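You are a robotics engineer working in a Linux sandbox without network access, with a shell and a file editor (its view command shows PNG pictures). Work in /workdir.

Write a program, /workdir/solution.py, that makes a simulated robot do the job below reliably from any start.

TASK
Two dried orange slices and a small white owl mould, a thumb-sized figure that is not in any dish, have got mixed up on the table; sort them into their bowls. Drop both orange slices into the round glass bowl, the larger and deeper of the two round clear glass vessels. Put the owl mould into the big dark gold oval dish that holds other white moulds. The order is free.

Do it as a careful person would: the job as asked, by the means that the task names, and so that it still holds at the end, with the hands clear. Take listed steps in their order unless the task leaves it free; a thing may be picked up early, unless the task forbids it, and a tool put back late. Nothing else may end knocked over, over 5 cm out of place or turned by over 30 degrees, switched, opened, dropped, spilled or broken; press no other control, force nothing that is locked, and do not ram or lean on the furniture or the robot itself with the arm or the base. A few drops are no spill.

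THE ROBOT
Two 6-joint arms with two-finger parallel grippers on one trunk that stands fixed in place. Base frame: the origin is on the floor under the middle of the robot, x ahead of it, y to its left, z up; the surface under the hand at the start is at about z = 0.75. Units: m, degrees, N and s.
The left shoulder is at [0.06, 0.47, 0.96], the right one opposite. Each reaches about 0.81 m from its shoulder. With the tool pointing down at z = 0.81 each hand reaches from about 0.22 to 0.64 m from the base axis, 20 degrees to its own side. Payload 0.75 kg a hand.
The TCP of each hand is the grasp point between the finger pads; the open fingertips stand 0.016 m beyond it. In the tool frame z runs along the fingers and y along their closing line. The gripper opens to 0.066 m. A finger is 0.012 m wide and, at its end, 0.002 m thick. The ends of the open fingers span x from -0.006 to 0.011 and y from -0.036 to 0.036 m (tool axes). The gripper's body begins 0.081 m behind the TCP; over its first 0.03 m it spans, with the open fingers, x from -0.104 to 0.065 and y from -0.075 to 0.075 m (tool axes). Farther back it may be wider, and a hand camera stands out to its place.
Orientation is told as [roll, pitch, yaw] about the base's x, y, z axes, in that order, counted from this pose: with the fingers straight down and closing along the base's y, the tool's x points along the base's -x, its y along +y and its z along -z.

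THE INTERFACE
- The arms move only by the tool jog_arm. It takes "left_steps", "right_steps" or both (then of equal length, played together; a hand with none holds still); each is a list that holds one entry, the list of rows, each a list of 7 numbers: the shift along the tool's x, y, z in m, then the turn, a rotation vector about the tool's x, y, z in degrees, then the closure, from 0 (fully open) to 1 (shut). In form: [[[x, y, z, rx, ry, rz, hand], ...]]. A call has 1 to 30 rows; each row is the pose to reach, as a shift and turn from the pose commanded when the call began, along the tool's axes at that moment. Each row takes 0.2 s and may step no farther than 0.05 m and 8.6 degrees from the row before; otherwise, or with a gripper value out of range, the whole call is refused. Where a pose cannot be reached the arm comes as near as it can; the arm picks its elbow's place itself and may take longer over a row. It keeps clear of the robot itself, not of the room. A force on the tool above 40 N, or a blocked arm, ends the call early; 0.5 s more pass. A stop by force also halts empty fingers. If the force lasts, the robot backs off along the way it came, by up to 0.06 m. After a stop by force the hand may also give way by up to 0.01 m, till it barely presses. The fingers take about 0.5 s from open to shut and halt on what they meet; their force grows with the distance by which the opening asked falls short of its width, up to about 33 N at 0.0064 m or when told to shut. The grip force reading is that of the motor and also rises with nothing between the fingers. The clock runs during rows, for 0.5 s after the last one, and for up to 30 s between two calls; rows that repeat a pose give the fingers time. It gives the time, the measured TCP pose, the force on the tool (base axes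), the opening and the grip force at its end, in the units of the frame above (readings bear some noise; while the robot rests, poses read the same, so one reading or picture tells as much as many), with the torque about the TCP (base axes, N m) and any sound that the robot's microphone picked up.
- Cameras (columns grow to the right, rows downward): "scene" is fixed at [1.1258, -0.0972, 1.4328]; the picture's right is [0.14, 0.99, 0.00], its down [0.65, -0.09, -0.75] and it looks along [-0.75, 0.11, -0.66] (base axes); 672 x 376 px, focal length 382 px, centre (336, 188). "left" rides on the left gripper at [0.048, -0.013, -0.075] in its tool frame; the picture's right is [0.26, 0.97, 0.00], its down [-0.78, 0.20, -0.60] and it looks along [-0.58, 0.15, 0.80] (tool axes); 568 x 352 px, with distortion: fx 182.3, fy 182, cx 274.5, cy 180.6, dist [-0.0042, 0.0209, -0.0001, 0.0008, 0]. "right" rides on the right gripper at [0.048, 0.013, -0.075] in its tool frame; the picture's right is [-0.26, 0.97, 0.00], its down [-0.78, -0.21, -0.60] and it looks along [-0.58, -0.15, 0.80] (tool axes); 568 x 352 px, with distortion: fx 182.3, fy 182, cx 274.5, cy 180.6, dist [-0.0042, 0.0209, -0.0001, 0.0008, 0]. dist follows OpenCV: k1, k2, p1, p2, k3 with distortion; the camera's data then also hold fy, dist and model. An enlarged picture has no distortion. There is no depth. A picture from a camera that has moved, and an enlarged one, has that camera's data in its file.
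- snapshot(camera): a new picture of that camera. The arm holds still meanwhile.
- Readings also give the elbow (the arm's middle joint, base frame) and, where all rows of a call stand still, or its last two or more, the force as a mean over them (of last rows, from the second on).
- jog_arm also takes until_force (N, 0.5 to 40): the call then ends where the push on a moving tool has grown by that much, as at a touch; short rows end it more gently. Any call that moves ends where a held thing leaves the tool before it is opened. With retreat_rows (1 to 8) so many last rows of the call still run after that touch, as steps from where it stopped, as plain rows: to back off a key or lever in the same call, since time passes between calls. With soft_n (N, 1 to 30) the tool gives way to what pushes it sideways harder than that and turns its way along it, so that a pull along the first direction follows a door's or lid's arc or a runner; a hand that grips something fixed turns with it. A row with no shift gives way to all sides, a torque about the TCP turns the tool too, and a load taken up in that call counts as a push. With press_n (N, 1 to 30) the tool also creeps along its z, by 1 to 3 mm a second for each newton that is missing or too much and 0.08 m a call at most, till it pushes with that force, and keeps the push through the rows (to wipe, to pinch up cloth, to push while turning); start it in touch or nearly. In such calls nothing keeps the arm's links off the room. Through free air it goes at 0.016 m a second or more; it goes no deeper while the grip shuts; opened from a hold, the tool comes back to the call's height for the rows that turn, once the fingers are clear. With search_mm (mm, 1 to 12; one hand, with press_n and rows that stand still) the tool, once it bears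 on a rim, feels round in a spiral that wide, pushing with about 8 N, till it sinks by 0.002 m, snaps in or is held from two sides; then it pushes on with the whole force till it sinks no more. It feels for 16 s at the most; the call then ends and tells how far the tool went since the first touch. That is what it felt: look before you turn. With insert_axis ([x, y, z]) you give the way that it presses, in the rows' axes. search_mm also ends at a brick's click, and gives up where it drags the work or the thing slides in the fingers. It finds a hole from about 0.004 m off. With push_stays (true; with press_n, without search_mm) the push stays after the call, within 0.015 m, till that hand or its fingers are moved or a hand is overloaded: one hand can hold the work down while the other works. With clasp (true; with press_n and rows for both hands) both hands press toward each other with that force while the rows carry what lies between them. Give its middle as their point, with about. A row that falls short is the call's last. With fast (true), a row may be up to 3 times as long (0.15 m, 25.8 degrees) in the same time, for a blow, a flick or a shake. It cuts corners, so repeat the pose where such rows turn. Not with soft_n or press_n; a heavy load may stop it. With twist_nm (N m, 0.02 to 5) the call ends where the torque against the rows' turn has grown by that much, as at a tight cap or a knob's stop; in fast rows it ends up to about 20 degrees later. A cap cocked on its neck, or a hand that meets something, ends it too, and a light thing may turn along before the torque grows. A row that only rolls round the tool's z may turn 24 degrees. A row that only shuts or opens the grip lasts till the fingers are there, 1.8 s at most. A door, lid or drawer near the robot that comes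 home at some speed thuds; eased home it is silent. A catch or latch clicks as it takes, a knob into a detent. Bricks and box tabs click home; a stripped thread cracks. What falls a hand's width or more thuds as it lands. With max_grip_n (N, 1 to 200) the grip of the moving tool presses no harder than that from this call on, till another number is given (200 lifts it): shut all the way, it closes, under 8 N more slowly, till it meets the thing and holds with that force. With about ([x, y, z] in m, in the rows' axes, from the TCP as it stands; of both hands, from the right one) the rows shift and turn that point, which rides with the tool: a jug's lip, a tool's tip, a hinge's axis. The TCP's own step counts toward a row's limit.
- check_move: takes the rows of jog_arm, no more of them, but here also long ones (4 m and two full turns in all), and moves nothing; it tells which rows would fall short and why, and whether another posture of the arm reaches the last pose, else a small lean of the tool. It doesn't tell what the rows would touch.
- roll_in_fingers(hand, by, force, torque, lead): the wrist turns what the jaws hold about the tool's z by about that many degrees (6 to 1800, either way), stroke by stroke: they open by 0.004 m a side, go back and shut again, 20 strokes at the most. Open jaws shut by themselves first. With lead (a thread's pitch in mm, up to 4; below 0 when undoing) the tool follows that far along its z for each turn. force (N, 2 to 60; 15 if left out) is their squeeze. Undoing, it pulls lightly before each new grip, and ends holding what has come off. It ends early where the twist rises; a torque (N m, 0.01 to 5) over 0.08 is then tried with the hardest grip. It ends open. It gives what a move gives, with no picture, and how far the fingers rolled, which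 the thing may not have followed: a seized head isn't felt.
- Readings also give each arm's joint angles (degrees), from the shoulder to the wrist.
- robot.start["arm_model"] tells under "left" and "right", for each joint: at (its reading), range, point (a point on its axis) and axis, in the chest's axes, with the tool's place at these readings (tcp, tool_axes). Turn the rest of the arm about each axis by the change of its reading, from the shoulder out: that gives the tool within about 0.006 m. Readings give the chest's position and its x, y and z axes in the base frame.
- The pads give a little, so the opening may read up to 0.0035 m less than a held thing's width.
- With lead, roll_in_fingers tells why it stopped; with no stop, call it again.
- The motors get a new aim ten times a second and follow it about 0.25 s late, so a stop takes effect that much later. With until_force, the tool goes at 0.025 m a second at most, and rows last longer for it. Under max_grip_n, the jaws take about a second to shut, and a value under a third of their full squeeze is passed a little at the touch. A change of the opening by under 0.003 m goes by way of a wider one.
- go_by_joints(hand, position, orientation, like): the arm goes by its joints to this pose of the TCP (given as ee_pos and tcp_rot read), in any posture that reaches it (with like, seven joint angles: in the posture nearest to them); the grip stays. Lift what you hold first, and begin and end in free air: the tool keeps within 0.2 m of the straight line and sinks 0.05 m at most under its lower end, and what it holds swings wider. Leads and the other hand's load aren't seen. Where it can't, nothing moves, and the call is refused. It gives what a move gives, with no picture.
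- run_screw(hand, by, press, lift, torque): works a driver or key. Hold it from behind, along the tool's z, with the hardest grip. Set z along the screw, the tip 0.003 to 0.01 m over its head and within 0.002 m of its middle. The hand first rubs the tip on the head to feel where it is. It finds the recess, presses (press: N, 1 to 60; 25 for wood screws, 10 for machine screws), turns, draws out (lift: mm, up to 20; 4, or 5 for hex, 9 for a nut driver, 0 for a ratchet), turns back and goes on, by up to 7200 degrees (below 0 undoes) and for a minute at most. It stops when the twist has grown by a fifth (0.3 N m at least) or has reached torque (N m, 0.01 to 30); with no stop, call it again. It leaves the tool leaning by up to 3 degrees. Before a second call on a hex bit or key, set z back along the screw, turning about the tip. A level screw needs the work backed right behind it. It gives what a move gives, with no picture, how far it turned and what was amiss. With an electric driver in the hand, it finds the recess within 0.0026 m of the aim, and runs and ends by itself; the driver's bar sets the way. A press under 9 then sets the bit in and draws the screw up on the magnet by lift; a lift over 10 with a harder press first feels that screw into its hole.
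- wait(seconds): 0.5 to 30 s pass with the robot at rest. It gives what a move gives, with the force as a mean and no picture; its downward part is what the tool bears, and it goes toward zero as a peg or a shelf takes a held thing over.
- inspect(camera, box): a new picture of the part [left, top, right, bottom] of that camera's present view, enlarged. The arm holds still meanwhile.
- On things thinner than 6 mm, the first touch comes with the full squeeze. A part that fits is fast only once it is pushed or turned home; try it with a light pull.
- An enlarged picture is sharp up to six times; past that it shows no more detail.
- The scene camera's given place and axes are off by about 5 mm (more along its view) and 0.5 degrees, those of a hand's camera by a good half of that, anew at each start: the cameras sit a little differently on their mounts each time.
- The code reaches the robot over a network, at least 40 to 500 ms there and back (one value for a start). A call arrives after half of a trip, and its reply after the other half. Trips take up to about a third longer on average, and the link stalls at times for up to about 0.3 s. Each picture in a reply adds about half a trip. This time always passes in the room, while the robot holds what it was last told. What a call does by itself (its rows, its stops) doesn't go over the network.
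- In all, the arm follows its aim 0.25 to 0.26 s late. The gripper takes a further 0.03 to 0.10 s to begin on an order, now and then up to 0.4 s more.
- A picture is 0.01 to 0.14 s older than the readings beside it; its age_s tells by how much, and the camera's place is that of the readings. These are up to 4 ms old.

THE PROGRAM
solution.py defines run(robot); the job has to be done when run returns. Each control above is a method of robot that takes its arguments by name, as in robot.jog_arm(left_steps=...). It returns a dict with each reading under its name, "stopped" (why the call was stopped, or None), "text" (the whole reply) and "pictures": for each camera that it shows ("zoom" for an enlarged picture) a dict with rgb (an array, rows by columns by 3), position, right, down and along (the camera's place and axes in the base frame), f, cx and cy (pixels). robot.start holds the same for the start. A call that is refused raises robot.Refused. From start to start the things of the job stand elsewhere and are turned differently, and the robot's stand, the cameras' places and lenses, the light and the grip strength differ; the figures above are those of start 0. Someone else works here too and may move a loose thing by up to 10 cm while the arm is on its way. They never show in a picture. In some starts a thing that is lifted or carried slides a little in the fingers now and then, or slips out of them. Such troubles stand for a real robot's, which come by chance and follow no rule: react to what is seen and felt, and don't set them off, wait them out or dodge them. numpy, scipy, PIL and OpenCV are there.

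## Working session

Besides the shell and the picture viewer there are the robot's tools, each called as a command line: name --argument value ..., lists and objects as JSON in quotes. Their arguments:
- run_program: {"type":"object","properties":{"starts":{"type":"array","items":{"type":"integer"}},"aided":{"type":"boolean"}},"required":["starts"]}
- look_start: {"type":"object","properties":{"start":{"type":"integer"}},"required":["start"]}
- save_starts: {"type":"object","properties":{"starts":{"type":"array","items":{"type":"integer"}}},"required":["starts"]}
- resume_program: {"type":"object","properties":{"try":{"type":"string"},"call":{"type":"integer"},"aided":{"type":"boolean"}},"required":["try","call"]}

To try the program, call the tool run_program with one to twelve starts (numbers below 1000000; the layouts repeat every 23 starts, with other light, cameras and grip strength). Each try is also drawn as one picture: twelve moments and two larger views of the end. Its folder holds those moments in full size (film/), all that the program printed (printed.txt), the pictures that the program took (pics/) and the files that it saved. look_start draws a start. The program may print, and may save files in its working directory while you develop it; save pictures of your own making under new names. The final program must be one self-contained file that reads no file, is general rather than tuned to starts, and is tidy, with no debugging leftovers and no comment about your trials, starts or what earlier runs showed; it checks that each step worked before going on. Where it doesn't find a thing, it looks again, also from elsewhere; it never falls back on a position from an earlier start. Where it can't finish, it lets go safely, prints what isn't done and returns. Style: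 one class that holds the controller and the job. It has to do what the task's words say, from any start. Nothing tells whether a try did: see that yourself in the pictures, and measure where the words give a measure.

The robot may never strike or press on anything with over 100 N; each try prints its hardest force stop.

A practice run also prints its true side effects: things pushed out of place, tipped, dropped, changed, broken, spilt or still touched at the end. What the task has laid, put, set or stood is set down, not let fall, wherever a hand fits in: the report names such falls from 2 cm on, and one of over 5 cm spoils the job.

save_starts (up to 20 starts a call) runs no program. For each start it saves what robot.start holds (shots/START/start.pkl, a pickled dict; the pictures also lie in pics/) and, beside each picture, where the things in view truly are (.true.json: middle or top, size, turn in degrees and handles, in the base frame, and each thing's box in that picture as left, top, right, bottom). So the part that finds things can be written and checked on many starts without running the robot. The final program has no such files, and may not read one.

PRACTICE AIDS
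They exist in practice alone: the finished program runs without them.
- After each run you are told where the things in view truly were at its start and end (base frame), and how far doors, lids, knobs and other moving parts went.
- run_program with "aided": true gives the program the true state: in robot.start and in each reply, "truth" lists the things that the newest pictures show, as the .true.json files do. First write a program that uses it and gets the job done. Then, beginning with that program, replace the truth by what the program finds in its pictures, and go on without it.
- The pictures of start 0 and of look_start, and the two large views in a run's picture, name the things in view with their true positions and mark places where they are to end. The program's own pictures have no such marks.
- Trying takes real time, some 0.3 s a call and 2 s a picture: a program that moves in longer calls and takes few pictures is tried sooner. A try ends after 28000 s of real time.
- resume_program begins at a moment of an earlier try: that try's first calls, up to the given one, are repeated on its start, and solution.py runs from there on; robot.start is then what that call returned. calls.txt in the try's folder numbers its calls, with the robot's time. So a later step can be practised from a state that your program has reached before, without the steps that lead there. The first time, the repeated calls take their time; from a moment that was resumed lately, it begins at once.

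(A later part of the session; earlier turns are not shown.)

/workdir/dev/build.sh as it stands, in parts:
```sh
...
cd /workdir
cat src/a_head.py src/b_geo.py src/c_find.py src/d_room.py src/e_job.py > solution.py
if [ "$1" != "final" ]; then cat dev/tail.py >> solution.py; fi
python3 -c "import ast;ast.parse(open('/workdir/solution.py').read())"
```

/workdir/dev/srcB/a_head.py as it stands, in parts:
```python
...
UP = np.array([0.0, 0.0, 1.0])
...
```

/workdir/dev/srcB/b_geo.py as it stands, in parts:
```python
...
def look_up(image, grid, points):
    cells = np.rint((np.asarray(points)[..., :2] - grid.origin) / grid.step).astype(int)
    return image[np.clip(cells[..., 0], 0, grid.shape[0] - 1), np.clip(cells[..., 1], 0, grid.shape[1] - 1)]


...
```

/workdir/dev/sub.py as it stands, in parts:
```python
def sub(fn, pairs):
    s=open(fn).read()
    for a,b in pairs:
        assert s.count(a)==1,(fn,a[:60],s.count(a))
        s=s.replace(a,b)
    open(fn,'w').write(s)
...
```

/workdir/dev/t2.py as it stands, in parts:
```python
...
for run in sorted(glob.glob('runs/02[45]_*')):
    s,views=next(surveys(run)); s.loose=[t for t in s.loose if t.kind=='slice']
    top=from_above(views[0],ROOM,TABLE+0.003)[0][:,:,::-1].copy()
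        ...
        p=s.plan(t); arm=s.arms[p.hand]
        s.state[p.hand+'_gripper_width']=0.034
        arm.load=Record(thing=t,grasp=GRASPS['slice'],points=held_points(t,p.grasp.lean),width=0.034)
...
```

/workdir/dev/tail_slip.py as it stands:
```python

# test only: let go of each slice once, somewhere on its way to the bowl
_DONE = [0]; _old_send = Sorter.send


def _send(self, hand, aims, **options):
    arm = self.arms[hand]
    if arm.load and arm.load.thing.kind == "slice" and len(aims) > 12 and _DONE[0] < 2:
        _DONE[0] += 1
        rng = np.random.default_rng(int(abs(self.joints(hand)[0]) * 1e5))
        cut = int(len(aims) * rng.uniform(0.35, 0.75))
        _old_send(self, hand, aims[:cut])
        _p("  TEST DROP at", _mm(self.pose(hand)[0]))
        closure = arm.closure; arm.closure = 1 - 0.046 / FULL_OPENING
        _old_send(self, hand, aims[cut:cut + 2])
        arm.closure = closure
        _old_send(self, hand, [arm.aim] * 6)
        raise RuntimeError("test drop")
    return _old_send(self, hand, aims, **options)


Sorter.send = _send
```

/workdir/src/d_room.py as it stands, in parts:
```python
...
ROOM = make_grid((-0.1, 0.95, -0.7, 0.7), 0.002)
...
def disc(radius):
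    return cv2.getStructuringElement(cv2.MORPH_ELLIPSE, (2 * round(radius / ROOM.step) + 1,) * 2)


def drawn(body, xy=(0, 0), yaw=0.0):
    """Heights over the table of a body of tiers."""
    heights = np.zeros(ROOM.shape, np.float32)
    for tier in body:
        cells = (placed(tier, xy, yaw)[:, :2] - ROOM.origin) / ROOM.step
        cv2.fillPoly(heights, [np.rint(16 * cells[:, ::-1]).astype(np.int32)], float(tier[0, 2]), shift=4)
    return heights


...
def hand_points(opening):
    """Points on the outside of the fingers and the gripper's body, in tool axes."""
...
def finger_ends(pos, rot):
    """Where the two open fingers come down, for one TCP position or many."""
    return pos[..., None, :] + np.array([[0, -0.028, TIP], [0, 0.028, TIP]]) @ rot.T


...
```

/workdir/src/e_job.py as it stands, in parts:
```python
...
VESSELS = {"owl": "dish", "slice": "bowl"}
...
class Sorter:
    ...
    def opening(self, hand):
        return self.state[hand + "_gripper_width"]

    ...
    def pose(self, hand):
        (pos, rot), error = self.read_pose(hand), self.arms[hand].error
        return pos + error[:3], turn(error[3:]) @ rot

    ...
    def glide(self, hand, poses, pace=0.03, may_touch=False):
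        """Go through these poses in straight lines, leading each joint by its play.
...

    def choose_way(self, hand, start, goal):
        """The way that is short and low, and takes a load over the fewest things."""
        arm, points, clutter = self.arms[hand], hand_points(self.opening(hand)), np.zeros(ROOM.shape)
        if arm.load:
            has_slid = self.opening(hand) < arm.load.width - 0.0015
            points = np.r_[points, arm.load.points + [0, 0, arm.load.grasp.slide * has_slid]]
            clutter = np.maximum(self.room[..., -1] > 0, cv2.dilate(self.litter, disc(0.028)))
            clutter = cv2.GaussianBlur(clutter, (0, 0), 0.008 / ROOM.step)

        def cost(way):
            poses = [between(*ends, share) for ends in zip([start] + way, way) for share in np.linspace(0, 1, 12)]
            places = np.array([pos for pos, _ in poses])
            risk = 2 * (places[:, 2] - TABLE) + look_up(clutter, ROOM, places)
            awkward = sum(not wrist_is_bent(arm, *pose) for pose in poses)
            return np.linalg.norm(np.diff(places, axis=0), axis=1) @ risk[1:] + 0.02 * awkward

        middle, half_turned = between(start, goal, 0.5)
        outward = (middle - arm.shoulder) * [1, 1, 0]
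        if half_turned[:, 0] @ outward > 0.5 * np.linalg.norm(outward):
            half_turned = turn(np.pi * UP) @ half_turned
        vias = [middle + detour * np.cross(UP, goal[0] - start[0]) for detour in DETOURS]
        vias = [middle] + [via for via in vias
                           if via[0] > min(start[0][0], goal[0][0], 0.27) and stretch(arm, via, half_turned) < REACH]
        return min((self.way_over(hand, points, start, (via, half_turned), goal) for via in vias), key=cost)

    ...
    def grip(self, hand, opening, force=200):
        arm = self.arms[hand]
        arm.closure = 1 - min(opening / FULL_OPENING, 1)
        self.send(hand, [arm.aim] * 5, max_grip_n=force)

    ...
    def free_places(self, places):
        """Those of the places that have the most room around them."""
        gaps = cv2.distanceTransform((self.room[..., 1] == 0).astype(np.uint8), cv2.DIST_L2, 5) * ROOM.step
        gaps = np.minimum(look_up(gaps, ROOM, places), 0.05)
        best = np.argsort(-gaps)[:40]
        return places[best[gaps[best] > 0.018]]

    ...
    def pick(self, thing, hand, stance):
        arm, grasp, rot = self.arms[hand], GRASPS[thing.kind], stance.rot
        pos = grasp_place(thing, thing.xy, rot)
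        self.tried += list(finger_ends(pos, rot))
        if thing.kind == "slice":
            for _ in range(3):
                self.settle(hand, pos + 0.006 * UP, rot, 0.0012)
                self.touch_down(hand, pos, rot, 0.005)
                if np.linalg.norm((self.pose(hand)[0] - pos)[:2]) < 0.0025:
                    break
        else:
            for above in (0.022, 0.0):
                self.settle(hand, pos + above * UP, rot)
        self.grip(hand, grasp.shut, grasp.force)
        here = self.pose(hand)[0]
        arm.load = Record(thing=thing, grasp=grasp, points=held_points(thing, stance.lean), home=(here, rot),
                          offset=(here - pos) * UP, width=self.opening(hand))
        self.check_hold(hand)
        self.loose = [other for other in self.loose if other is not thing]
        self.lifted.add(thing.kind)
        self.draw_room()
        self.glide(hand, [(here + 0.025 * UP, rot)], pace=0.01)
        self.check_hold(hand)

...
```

View /workdir/dev/a.png

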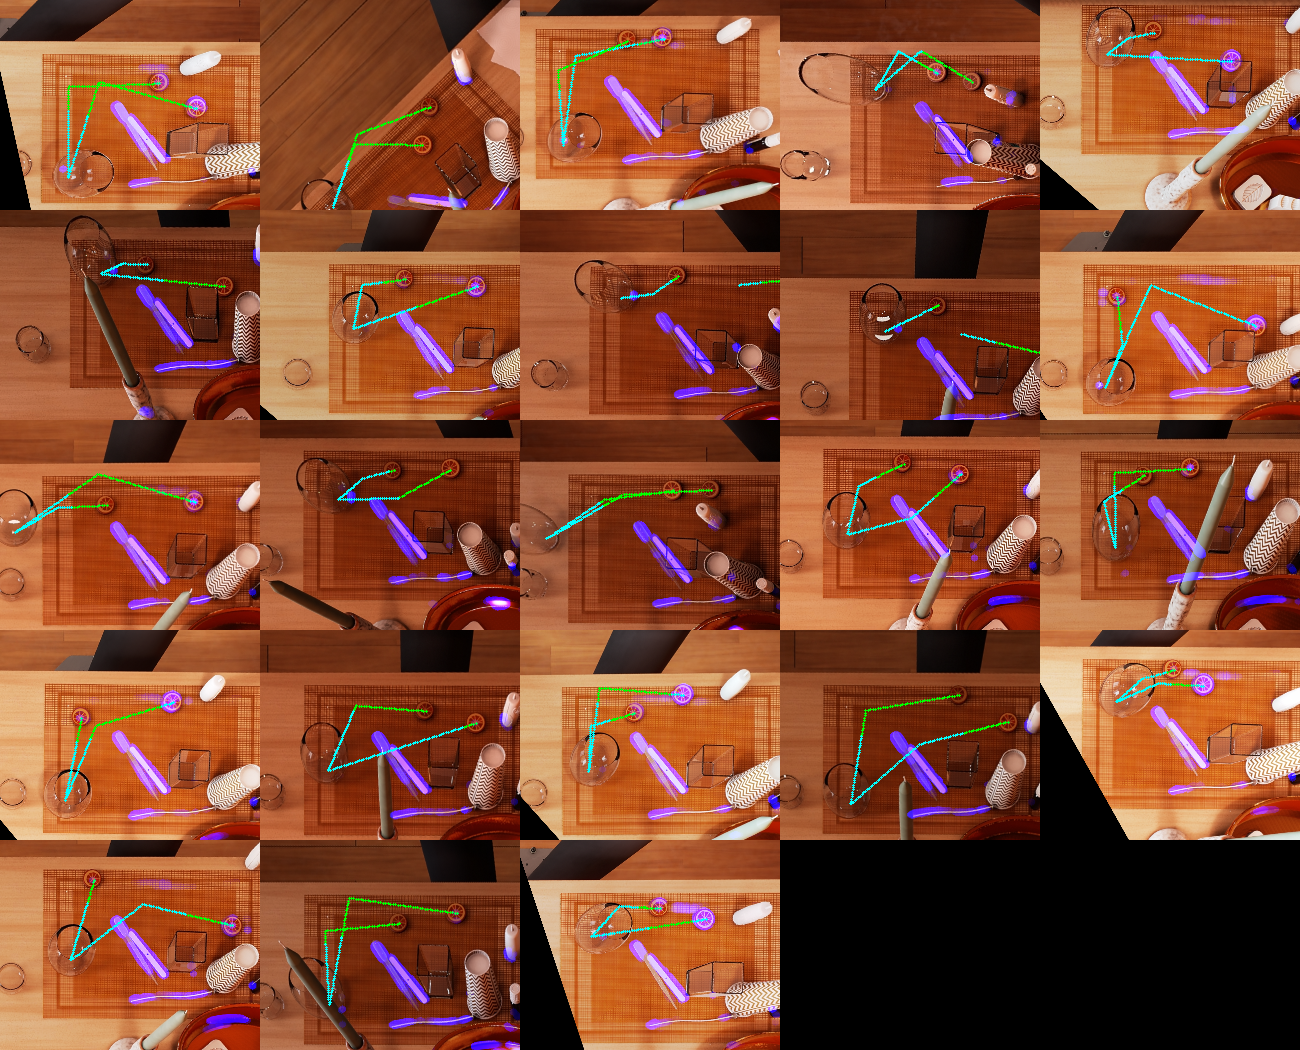

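```bash
cd /workdir; python3 - <<'E'
exec(open('dev/sub.py').read())
sub('src/e_job.py',[
('''    def choose_way(self, hand, start, goal):
        """The way that is short and low, and takes a load over the fewest things."""
        arm, points, clutter = self.arms[hand], hand_points(self.opening(hand)), np.zeros(ROOM.shape)
''','''    def hazard_map(self):
        """Where a load must not fall: on things, on litter, or beyond the part of the table where things have stood."""
        stood = [thing.xy for thing in [*self.known.values(), *self.loose]] + [end[:2] for end in self.tried]
        table = drawn([np.insert(cv2.convexHull(np.float32(stood))[:, 0], 2, 1, axis=1)])
        beyond = np.interp(distance_from(table > 0), [0.005, 0.045], [0, 1])
        hazard = np.max([self.room[..., -1] > 0, cv2.dilate(self.litter, disc(0.028)), beyond], 0)
        return cv2.GaussianBlur(hazard, (0, 0), 0.008 / ROOM.step)

    def choose_way(self, hand, start, goal):
        """The way that is short and low, and takes a load over the fewest hazards."""
        arm, points, hazard = self.arms[hand], hand_points(self.opening(hand)), np.zeros(ROOM.shape)
'''),
('''            points = np.r_[points, arm.load.points + [0, 0, arm.load.grasp.slide * has_slid]]
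            clutter = np.maximum(self.room[..., -1] > 0, cv2.dilate(self.litter, disc(0.028)))
            clutter = cv2.GaussianBlur(clutter, (0, 0), 0.008 / ROOM.step)
''','''            points = np.r_[points, arm.load.points + [0, 0, arm.load.grasp.slide * has_slid]]
            hazard = self.hazard_map()
'''),
('look_up(clutter, ROOM, places)','look_up(hazard, ROOM, places)'),
('''        gaps = cv2.distanceTransform((self.room[..., 1] == 0).astype(np.uint8), cv2.DIST_L2, 5) * ROOM.step
        gaps = np.minimum(look_up(gaps, ROOM, places), 0.05)
''','''        gaps = np.minimum(look_up(distance_from(self.room[..., 1] > 0), ROOM, places), 0.05)
'''),
('goal[0][0], 0.27)','goal[0][0], 0.25)'),
])
sub('src/d_room.py',[('''def drawn(body''','''def distance_from(cells):
    return cv2.distanceTransform(np.uint8(~cells), cv2.DIST_L2, 5) * ROOM.step


def drawn(body''')])
s=open('dev/t2.py').read()
s=s.replace("s.loose=[t for t in s.loose if t.kind=='slice']","s.tried=[np.r_[t.xy+[d,0],0] for t in s.loose if t.kind=='owl' for d in (0,)]; s.loose=[t for t in s.loose if t.kind=='slice']")
s=s.replace("        s.state[p.hand","        s.tried+=list(finger_ends(p.grasp.pos,p.grasp.rot)); s.state[p.hand")
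open('dev/t2.py','w').write(s)
E
time python3 dev/t2.py dev/a.png
```

```text
/workdir/src near pipette 30, 45, length, height*len, over clutter, high: [22.6, 52.7, 308.7, 16.8, 78.1, 128.2]
real	0m28.120s
user	0m26.804s
sys	0m1.253s
```

View /workdir/dev/a.png

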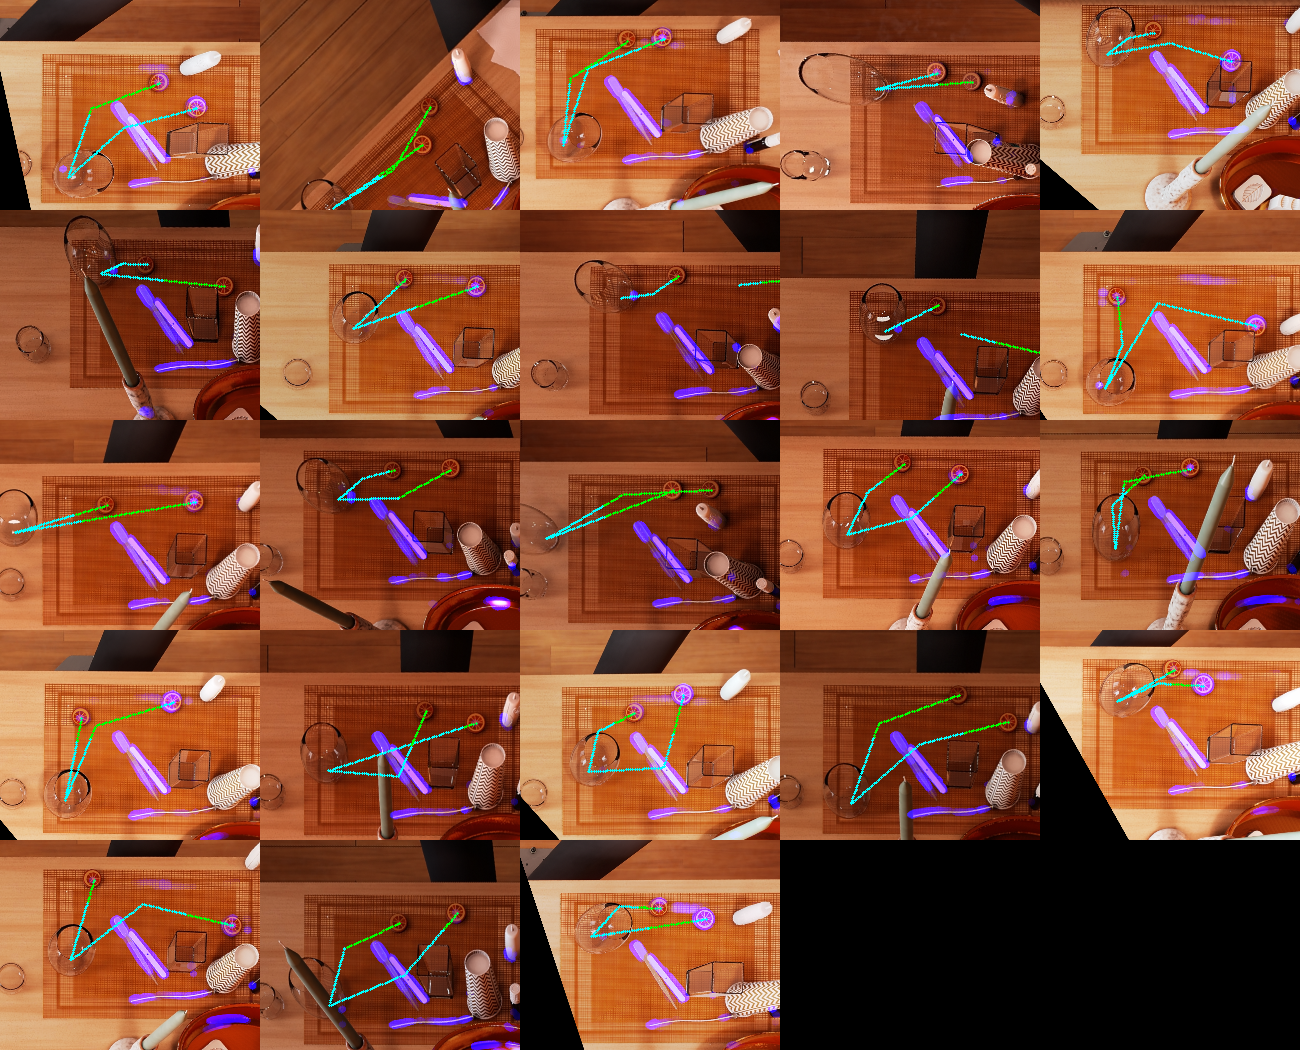

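```bash
cd /workdir; python3 - <<'E'
exec(open('dev/sub.py').read())
sub('src/e_job.py',[
('''        beyond = np.interp(distance_from(table > 0), [0.005, 0.045], [0, 1])
        hazard = np.max([self.room[..., -1] > 0, cv2.dilate(self.litter, disc(0.028)), beyond], 0)
        return cv2.GaussianBlur(hazard, (0, 0), 0.008 / ROOM.step)
''','''        taken = (self.room[..., 3] > 0) | (self.litter > 0.5)
        return np.maximum(np.interp(distance_from(taken), [0.008, 0.036], [1, 0]),
                          np.interp(distance_from(table > 0), [0.015, 0.06], [0, 1]))
'''),
('''        self.grip(hand, grasp.shut, grasp.force)
        here = self.pose(hand)[0]
''','''        self.grip(hand, grasp.shut, grasp.force)
        for above in (-0.001, 0.0, 0.001):
            if self.opening(hand) > grasp.widths[1]:  # the fingers bear too hard on the table to slide
                self.glide(hand, [(pos + above * UP, rot)] * 2, may_touch=True)
        here = self.pose(hand)[0]
''')])
E
python3 dev/t2.py dev/a.png; grep -h "touch \[\|  grip 0.028" runs/02[4-7]_*/dev_log.txt | grep -B1 "grip 0.028" | grep -v "^--" | paste - - | sed 's/.*miss\[\(.*\)\] rot.*F\[\(.*\)\] w.*\[ *[0-9]* *\([0-9.]*\)\]   grip 0.028/\1 | \2 |/' | awk -F'|' '{split($1,m," "); split($2,f," "); print f[3], m[3], $3}' | sort -n | awk '{printf "%s; ", $0} END {print ""}' | cut -c1-3000
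```

```text
/workdir/src near pipette 30, 45, length, height*len, over clutter, high: [23.2, 55.4, 311.8, 17.0, 67.8, 126.8]
3.6 -0.1  w34.9 f3.3; 3.6 0.2  w35.0 f3.1; 3.7 1.1  w34.9 f3.4; 3.9 0.8  w31.6 f3.4; 3.9 1.  w37.8 f4.0; 4.2 0.1  w34.5 f2.8; 4.4 -0.1  w31.9 f3.4; 4.4 -1.  w34.3 f3.0; 4.4 0.2  w35.3 f3.1; 4.4 0.7  w31.9 f3.4; 4.5 -0.2  w35.7 f3.6; 4.5 -0.5  w32.1 f3.1; 4.5 1.4  w32.3 f3.9; 4.7 -1.1  w35.2 f3.9; 4.7 0.6  w31.9 f3.2; 4.7 0.9  w31.7 f3.5; 4.8 0.4  w34.5 f3.2; 4.9 -0.6  w35.4 f2.5; 5. 0.3  w33.8 f4.2; 5. 1.9  w31.9 f4.4; 5.2 -0.4  w39.5 f3.2; 5.2 0.1  w35.4 f2.6; 5.6 -0.5  w35.6 f3.0; 5.6 -0.6  w31.5 f4.0; 5.6 -1.6  w35.9 f3.0; 5.7 -0.2  w35.1 f3.8; 5.7 -0.3  w34.3 f3.2; 5.8 -0.8  w31.9 f3.4; 5.8 0.1  w35.3 f4.1; 6. -0.3  w31.2 f4.1; 6. -0.9  w39.6 f3.1; 6.1 0.1  w36.1 f3.0; 6.3 -0.6  w36.1 f4.1; 6.4 -1.  w35.4 f3.7; 6.4 -1.1  w31.9 f3.7; 6.4 0.1  w35.2 f3.6; 6.4 0.2  w35.1 f4.1; 6.4 0.5  w33.9 f4.0; 6.5 -0.2  w31.7 f4.4; 6.5 -1.  w35.2 f2.9; 6.5 0.1  w35.8 f3.1; 6.7 -0.2  w34.5 f3.6; 6.7 0.  w35.4 f3.1; 6.9 -0.3  w32.7 f3.2; 6.9 -1.  w32.4 f4.2; 6.9 -1.2  w32.5 f3.1; 6.9 0.1  w34.9 f2.9; 7.1 -1.1  w35.0 f2.9; 7.3 0.2  w34.4 f3.0; 7.4 -1.4  w32.9 f3.5; 7.5 -0.4  w36.0 f3.7; 7.5 -0.7  w36.4 f2.9; 7.5 0.2  w35.4 f3.9; 7.6 -1.1  w31.0 f6.2; 7.6 -1.3  w36.6 f2.9; 7.7 -0.2  w35.6 f3.2; 7.9 -0.5  w32.9 f3.5; 7.9 -0.6  w31.3 f4.3; 7.9 -0.8  w35.6 f3.7; 7.9 0.3  w36.2 f2.7; 8.1 -0.3  w34.0 f3.5; 8.1 -0.4  w35.7 f3.9; 8.1 -0.7  w34.8 f3.4; 8.5 -0.4  w32.8 f3.2; 8.5 -0.4  w35.7 f2.4; 8.5 -0.6  w37.3 f3.2; 8.5 -1.1  w33.2 f4.5; 8.6 -0.8  w35.4 f3.0; 8.6 -0.8  w35.4 f4.0; 8.7 -0.4  w33.5 f3.4; 8.7 -1.4  w35.8 f3.7; 8.8 -0.  w37.0 f4.0; 8.8 -0.8  w35.4 f3.3; 8.9 0.1  w34.0 f4.2; 9. -0.2  w37.0 f2.8; 9. -0.7  w31.9 f4.6; 9. -0.9  w35.0 f2.9; 9. -1.  w36.4 f2.3; 9.1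 -0.1  w33.4 f3.6; 9.2 -1.  w35.3 f3.7; 9.2 -1.3  w35.6 f4.9; 9.3 -0.5  w35.4 f4.2; 9.3 -0.8  w38.5 f3.1; 9.3 -1.  w35.9 f3.9; 9.5 0.  w37.2 f3.6; 9.6 0.3  w32.9 f3.8; 9.7 -0.6  w33.2 f4.5; 9.9 -0.2  w32.3 f3.0; 10.1 -0.2  w32.7 f4.4; 10.3 -0.1  w34.2 f5.1; 10.3 0.1  w35.6 f3.6; 10.6 -0.6  w33.9 f3.4; 11.1 4.3  w37.2 f3.9; 11.9 -0.6  w46.9 f3.7; 12.3 -0.4  w47.1 f3.6; 13.2 5.  w28.9 f1.6; 
```

View /workdir/dev/a.png

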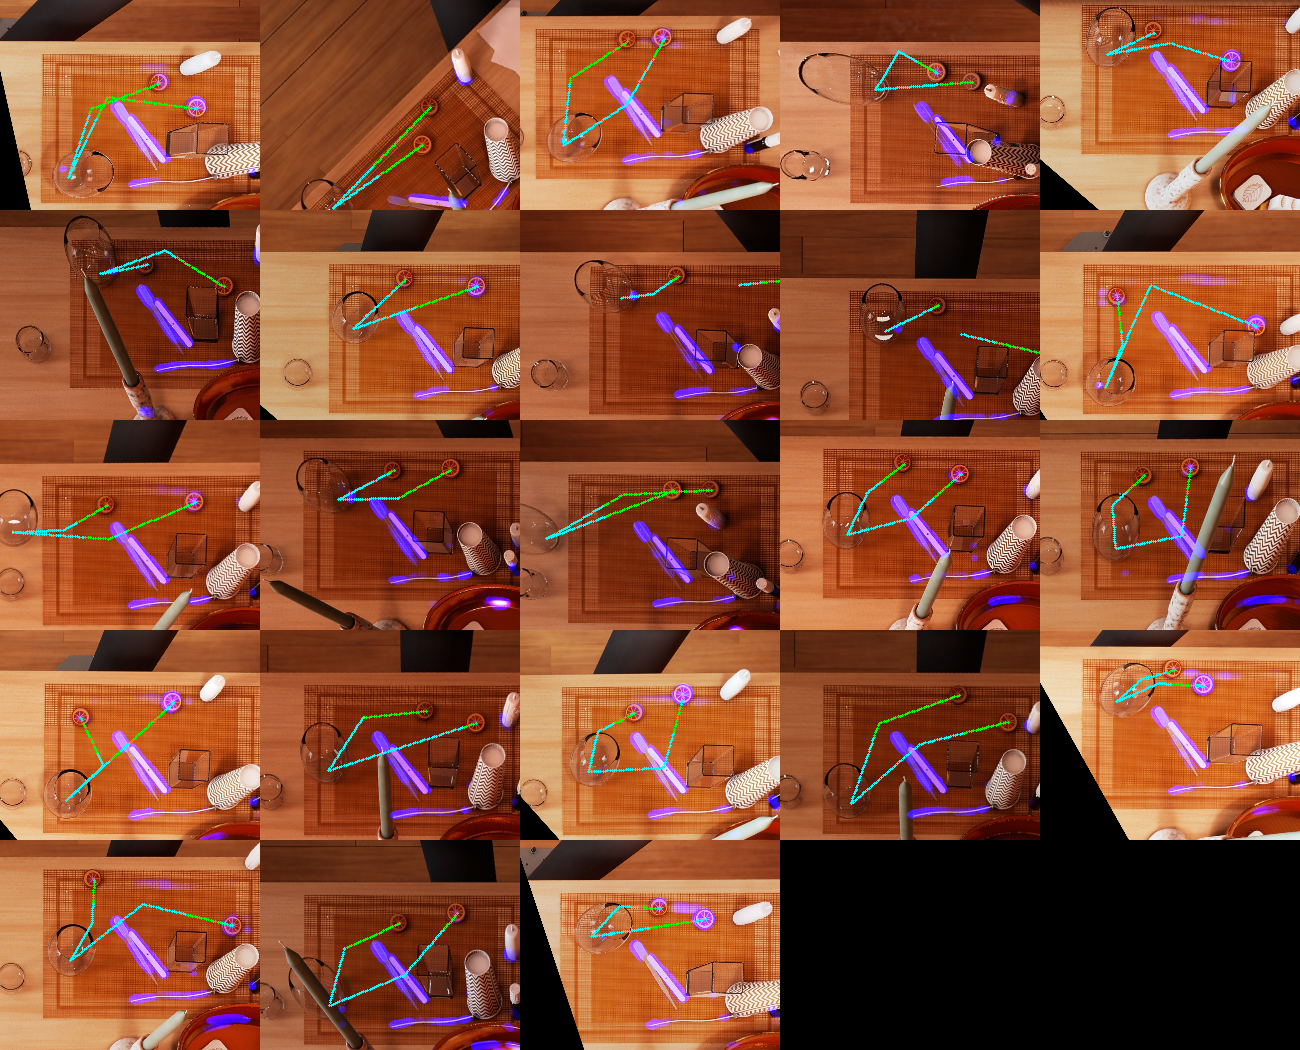

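```bash
cd /workdir; python3 - <<'E'
exec(open('dev/sub.py').read())
s=open('src/e_job.py').read()
a=s.index('        stood = [thing.xy'); b=s.index('        return np.maximum(np.interp(distance_from(taken)')
s=s[:a]+'''        things = [*self.known.values(), *self.loose]
        stood = np.float32([thing.xy for thing in things] + [end[:2] for end in self.tried])
        table = drawn([np.insert(cv2.convexHull(stood)[:, 0], 2, 1, axis=1)])
        bodies = [drawn(thing.body, thing.xy, thing.yaw) for thing in things if thing.kind not in VESSELS.values()]
        taken = np.any(bodies + [self.litter > 0.5], 0)
'''+s[b:]
s=s.replace('[0.008, 0.036], [1, 0]','[0.012, 0.038], [1, 0]')
open('src/e_job.py','w').write(s)
E
python3 dev/t2.py dev/a.png
```

```text
/workdir/src near pipette 30, 45, length, height*len, over clutter, high: [22.0, 51.5, 312.8, 16.9, 71.4, 125.1]
```

View /workdir/dev/a.png

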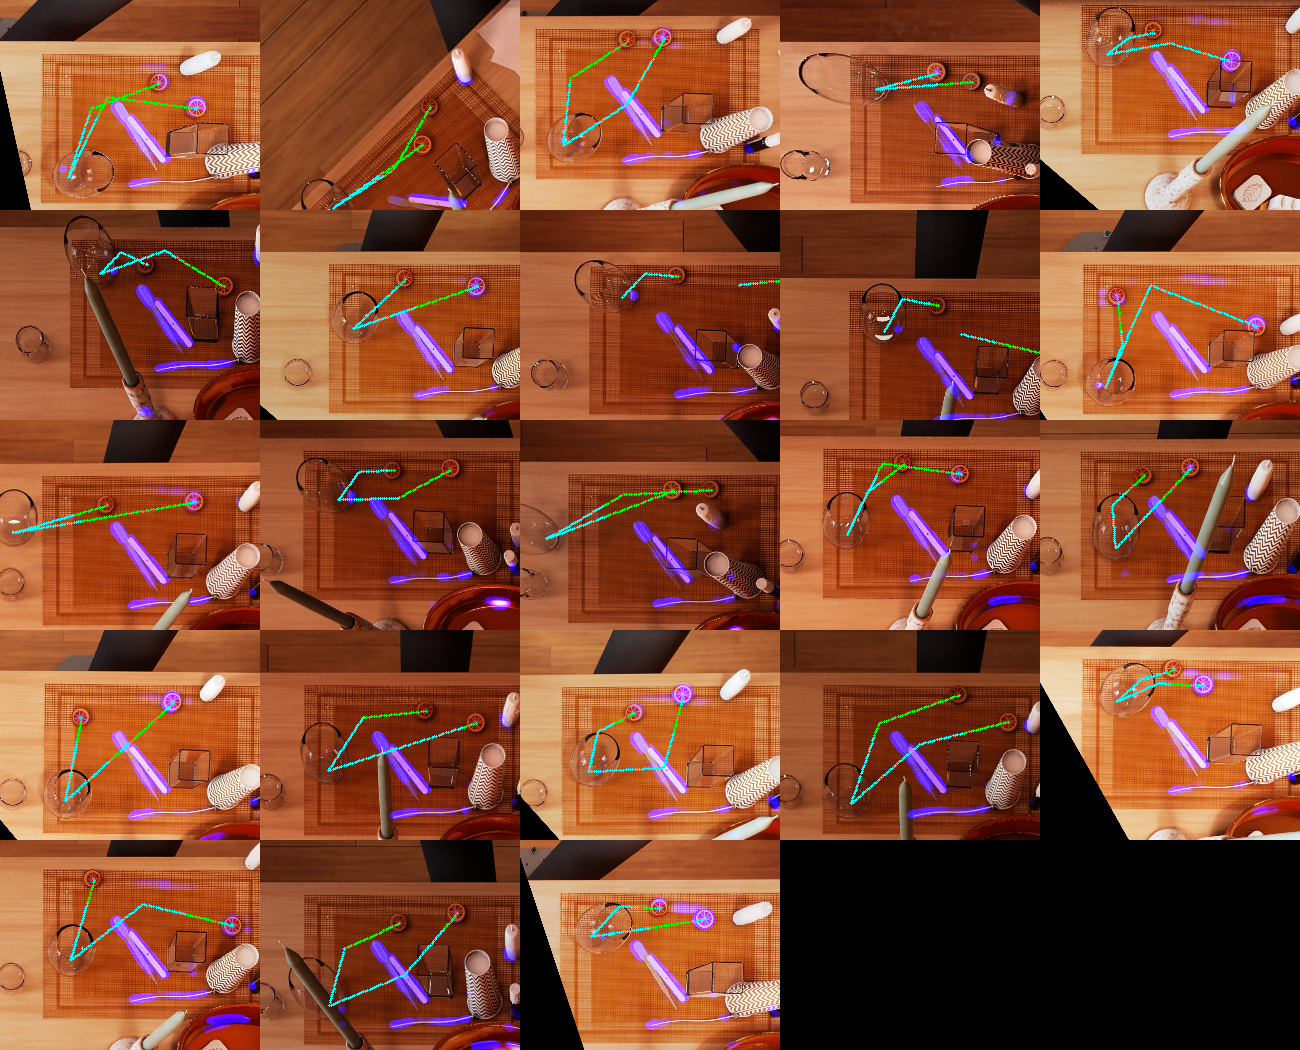

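```bash
cd /workdir; python3 - <<'E'
exec(open('dev/sub.py').read())
s=open('src/e_job.py').read()
a=s.index('        things = [*self.known.values(), *self.loose]\n        stood'); b=s.index('        return np.maximum(np.interp(distance_from(taken)')
s=s[:a]+'''        stood = [thing.xy for thing in [*self.known.values(), *self.loose]] + [end[:2] for end in self.tried]
        table = drawn([np.insert(cv2.convexHull(np.float32(stood))[:, 0], 2, 1, axis=1)])
        others = [thing for thing in self.known.values() if thing.kind not in VESSELS.values()]
        taken = np.any([drawn(thing.body, thing.xy, thing.yaw) for thing in others] + [self.litter > 0.5], 0)
'''+s[b:]
open('src/e_job.py','w').write(s)
s=open('dev/tail.py').read()
open('dev/tail.py','w').write(s)
E
python3 dev/t2.py dev/a.png; awk 'length>120' src/*; dev/build.sh; cat dev/tail_slip.py >> solution.py; python3 -c "import solution"
```

```text
/workdir/src near pipette 30, 45, length, height*len, over clutter, high: [8.2, 33.5, 318.5, 17.0, 85.1, 121.0]
```

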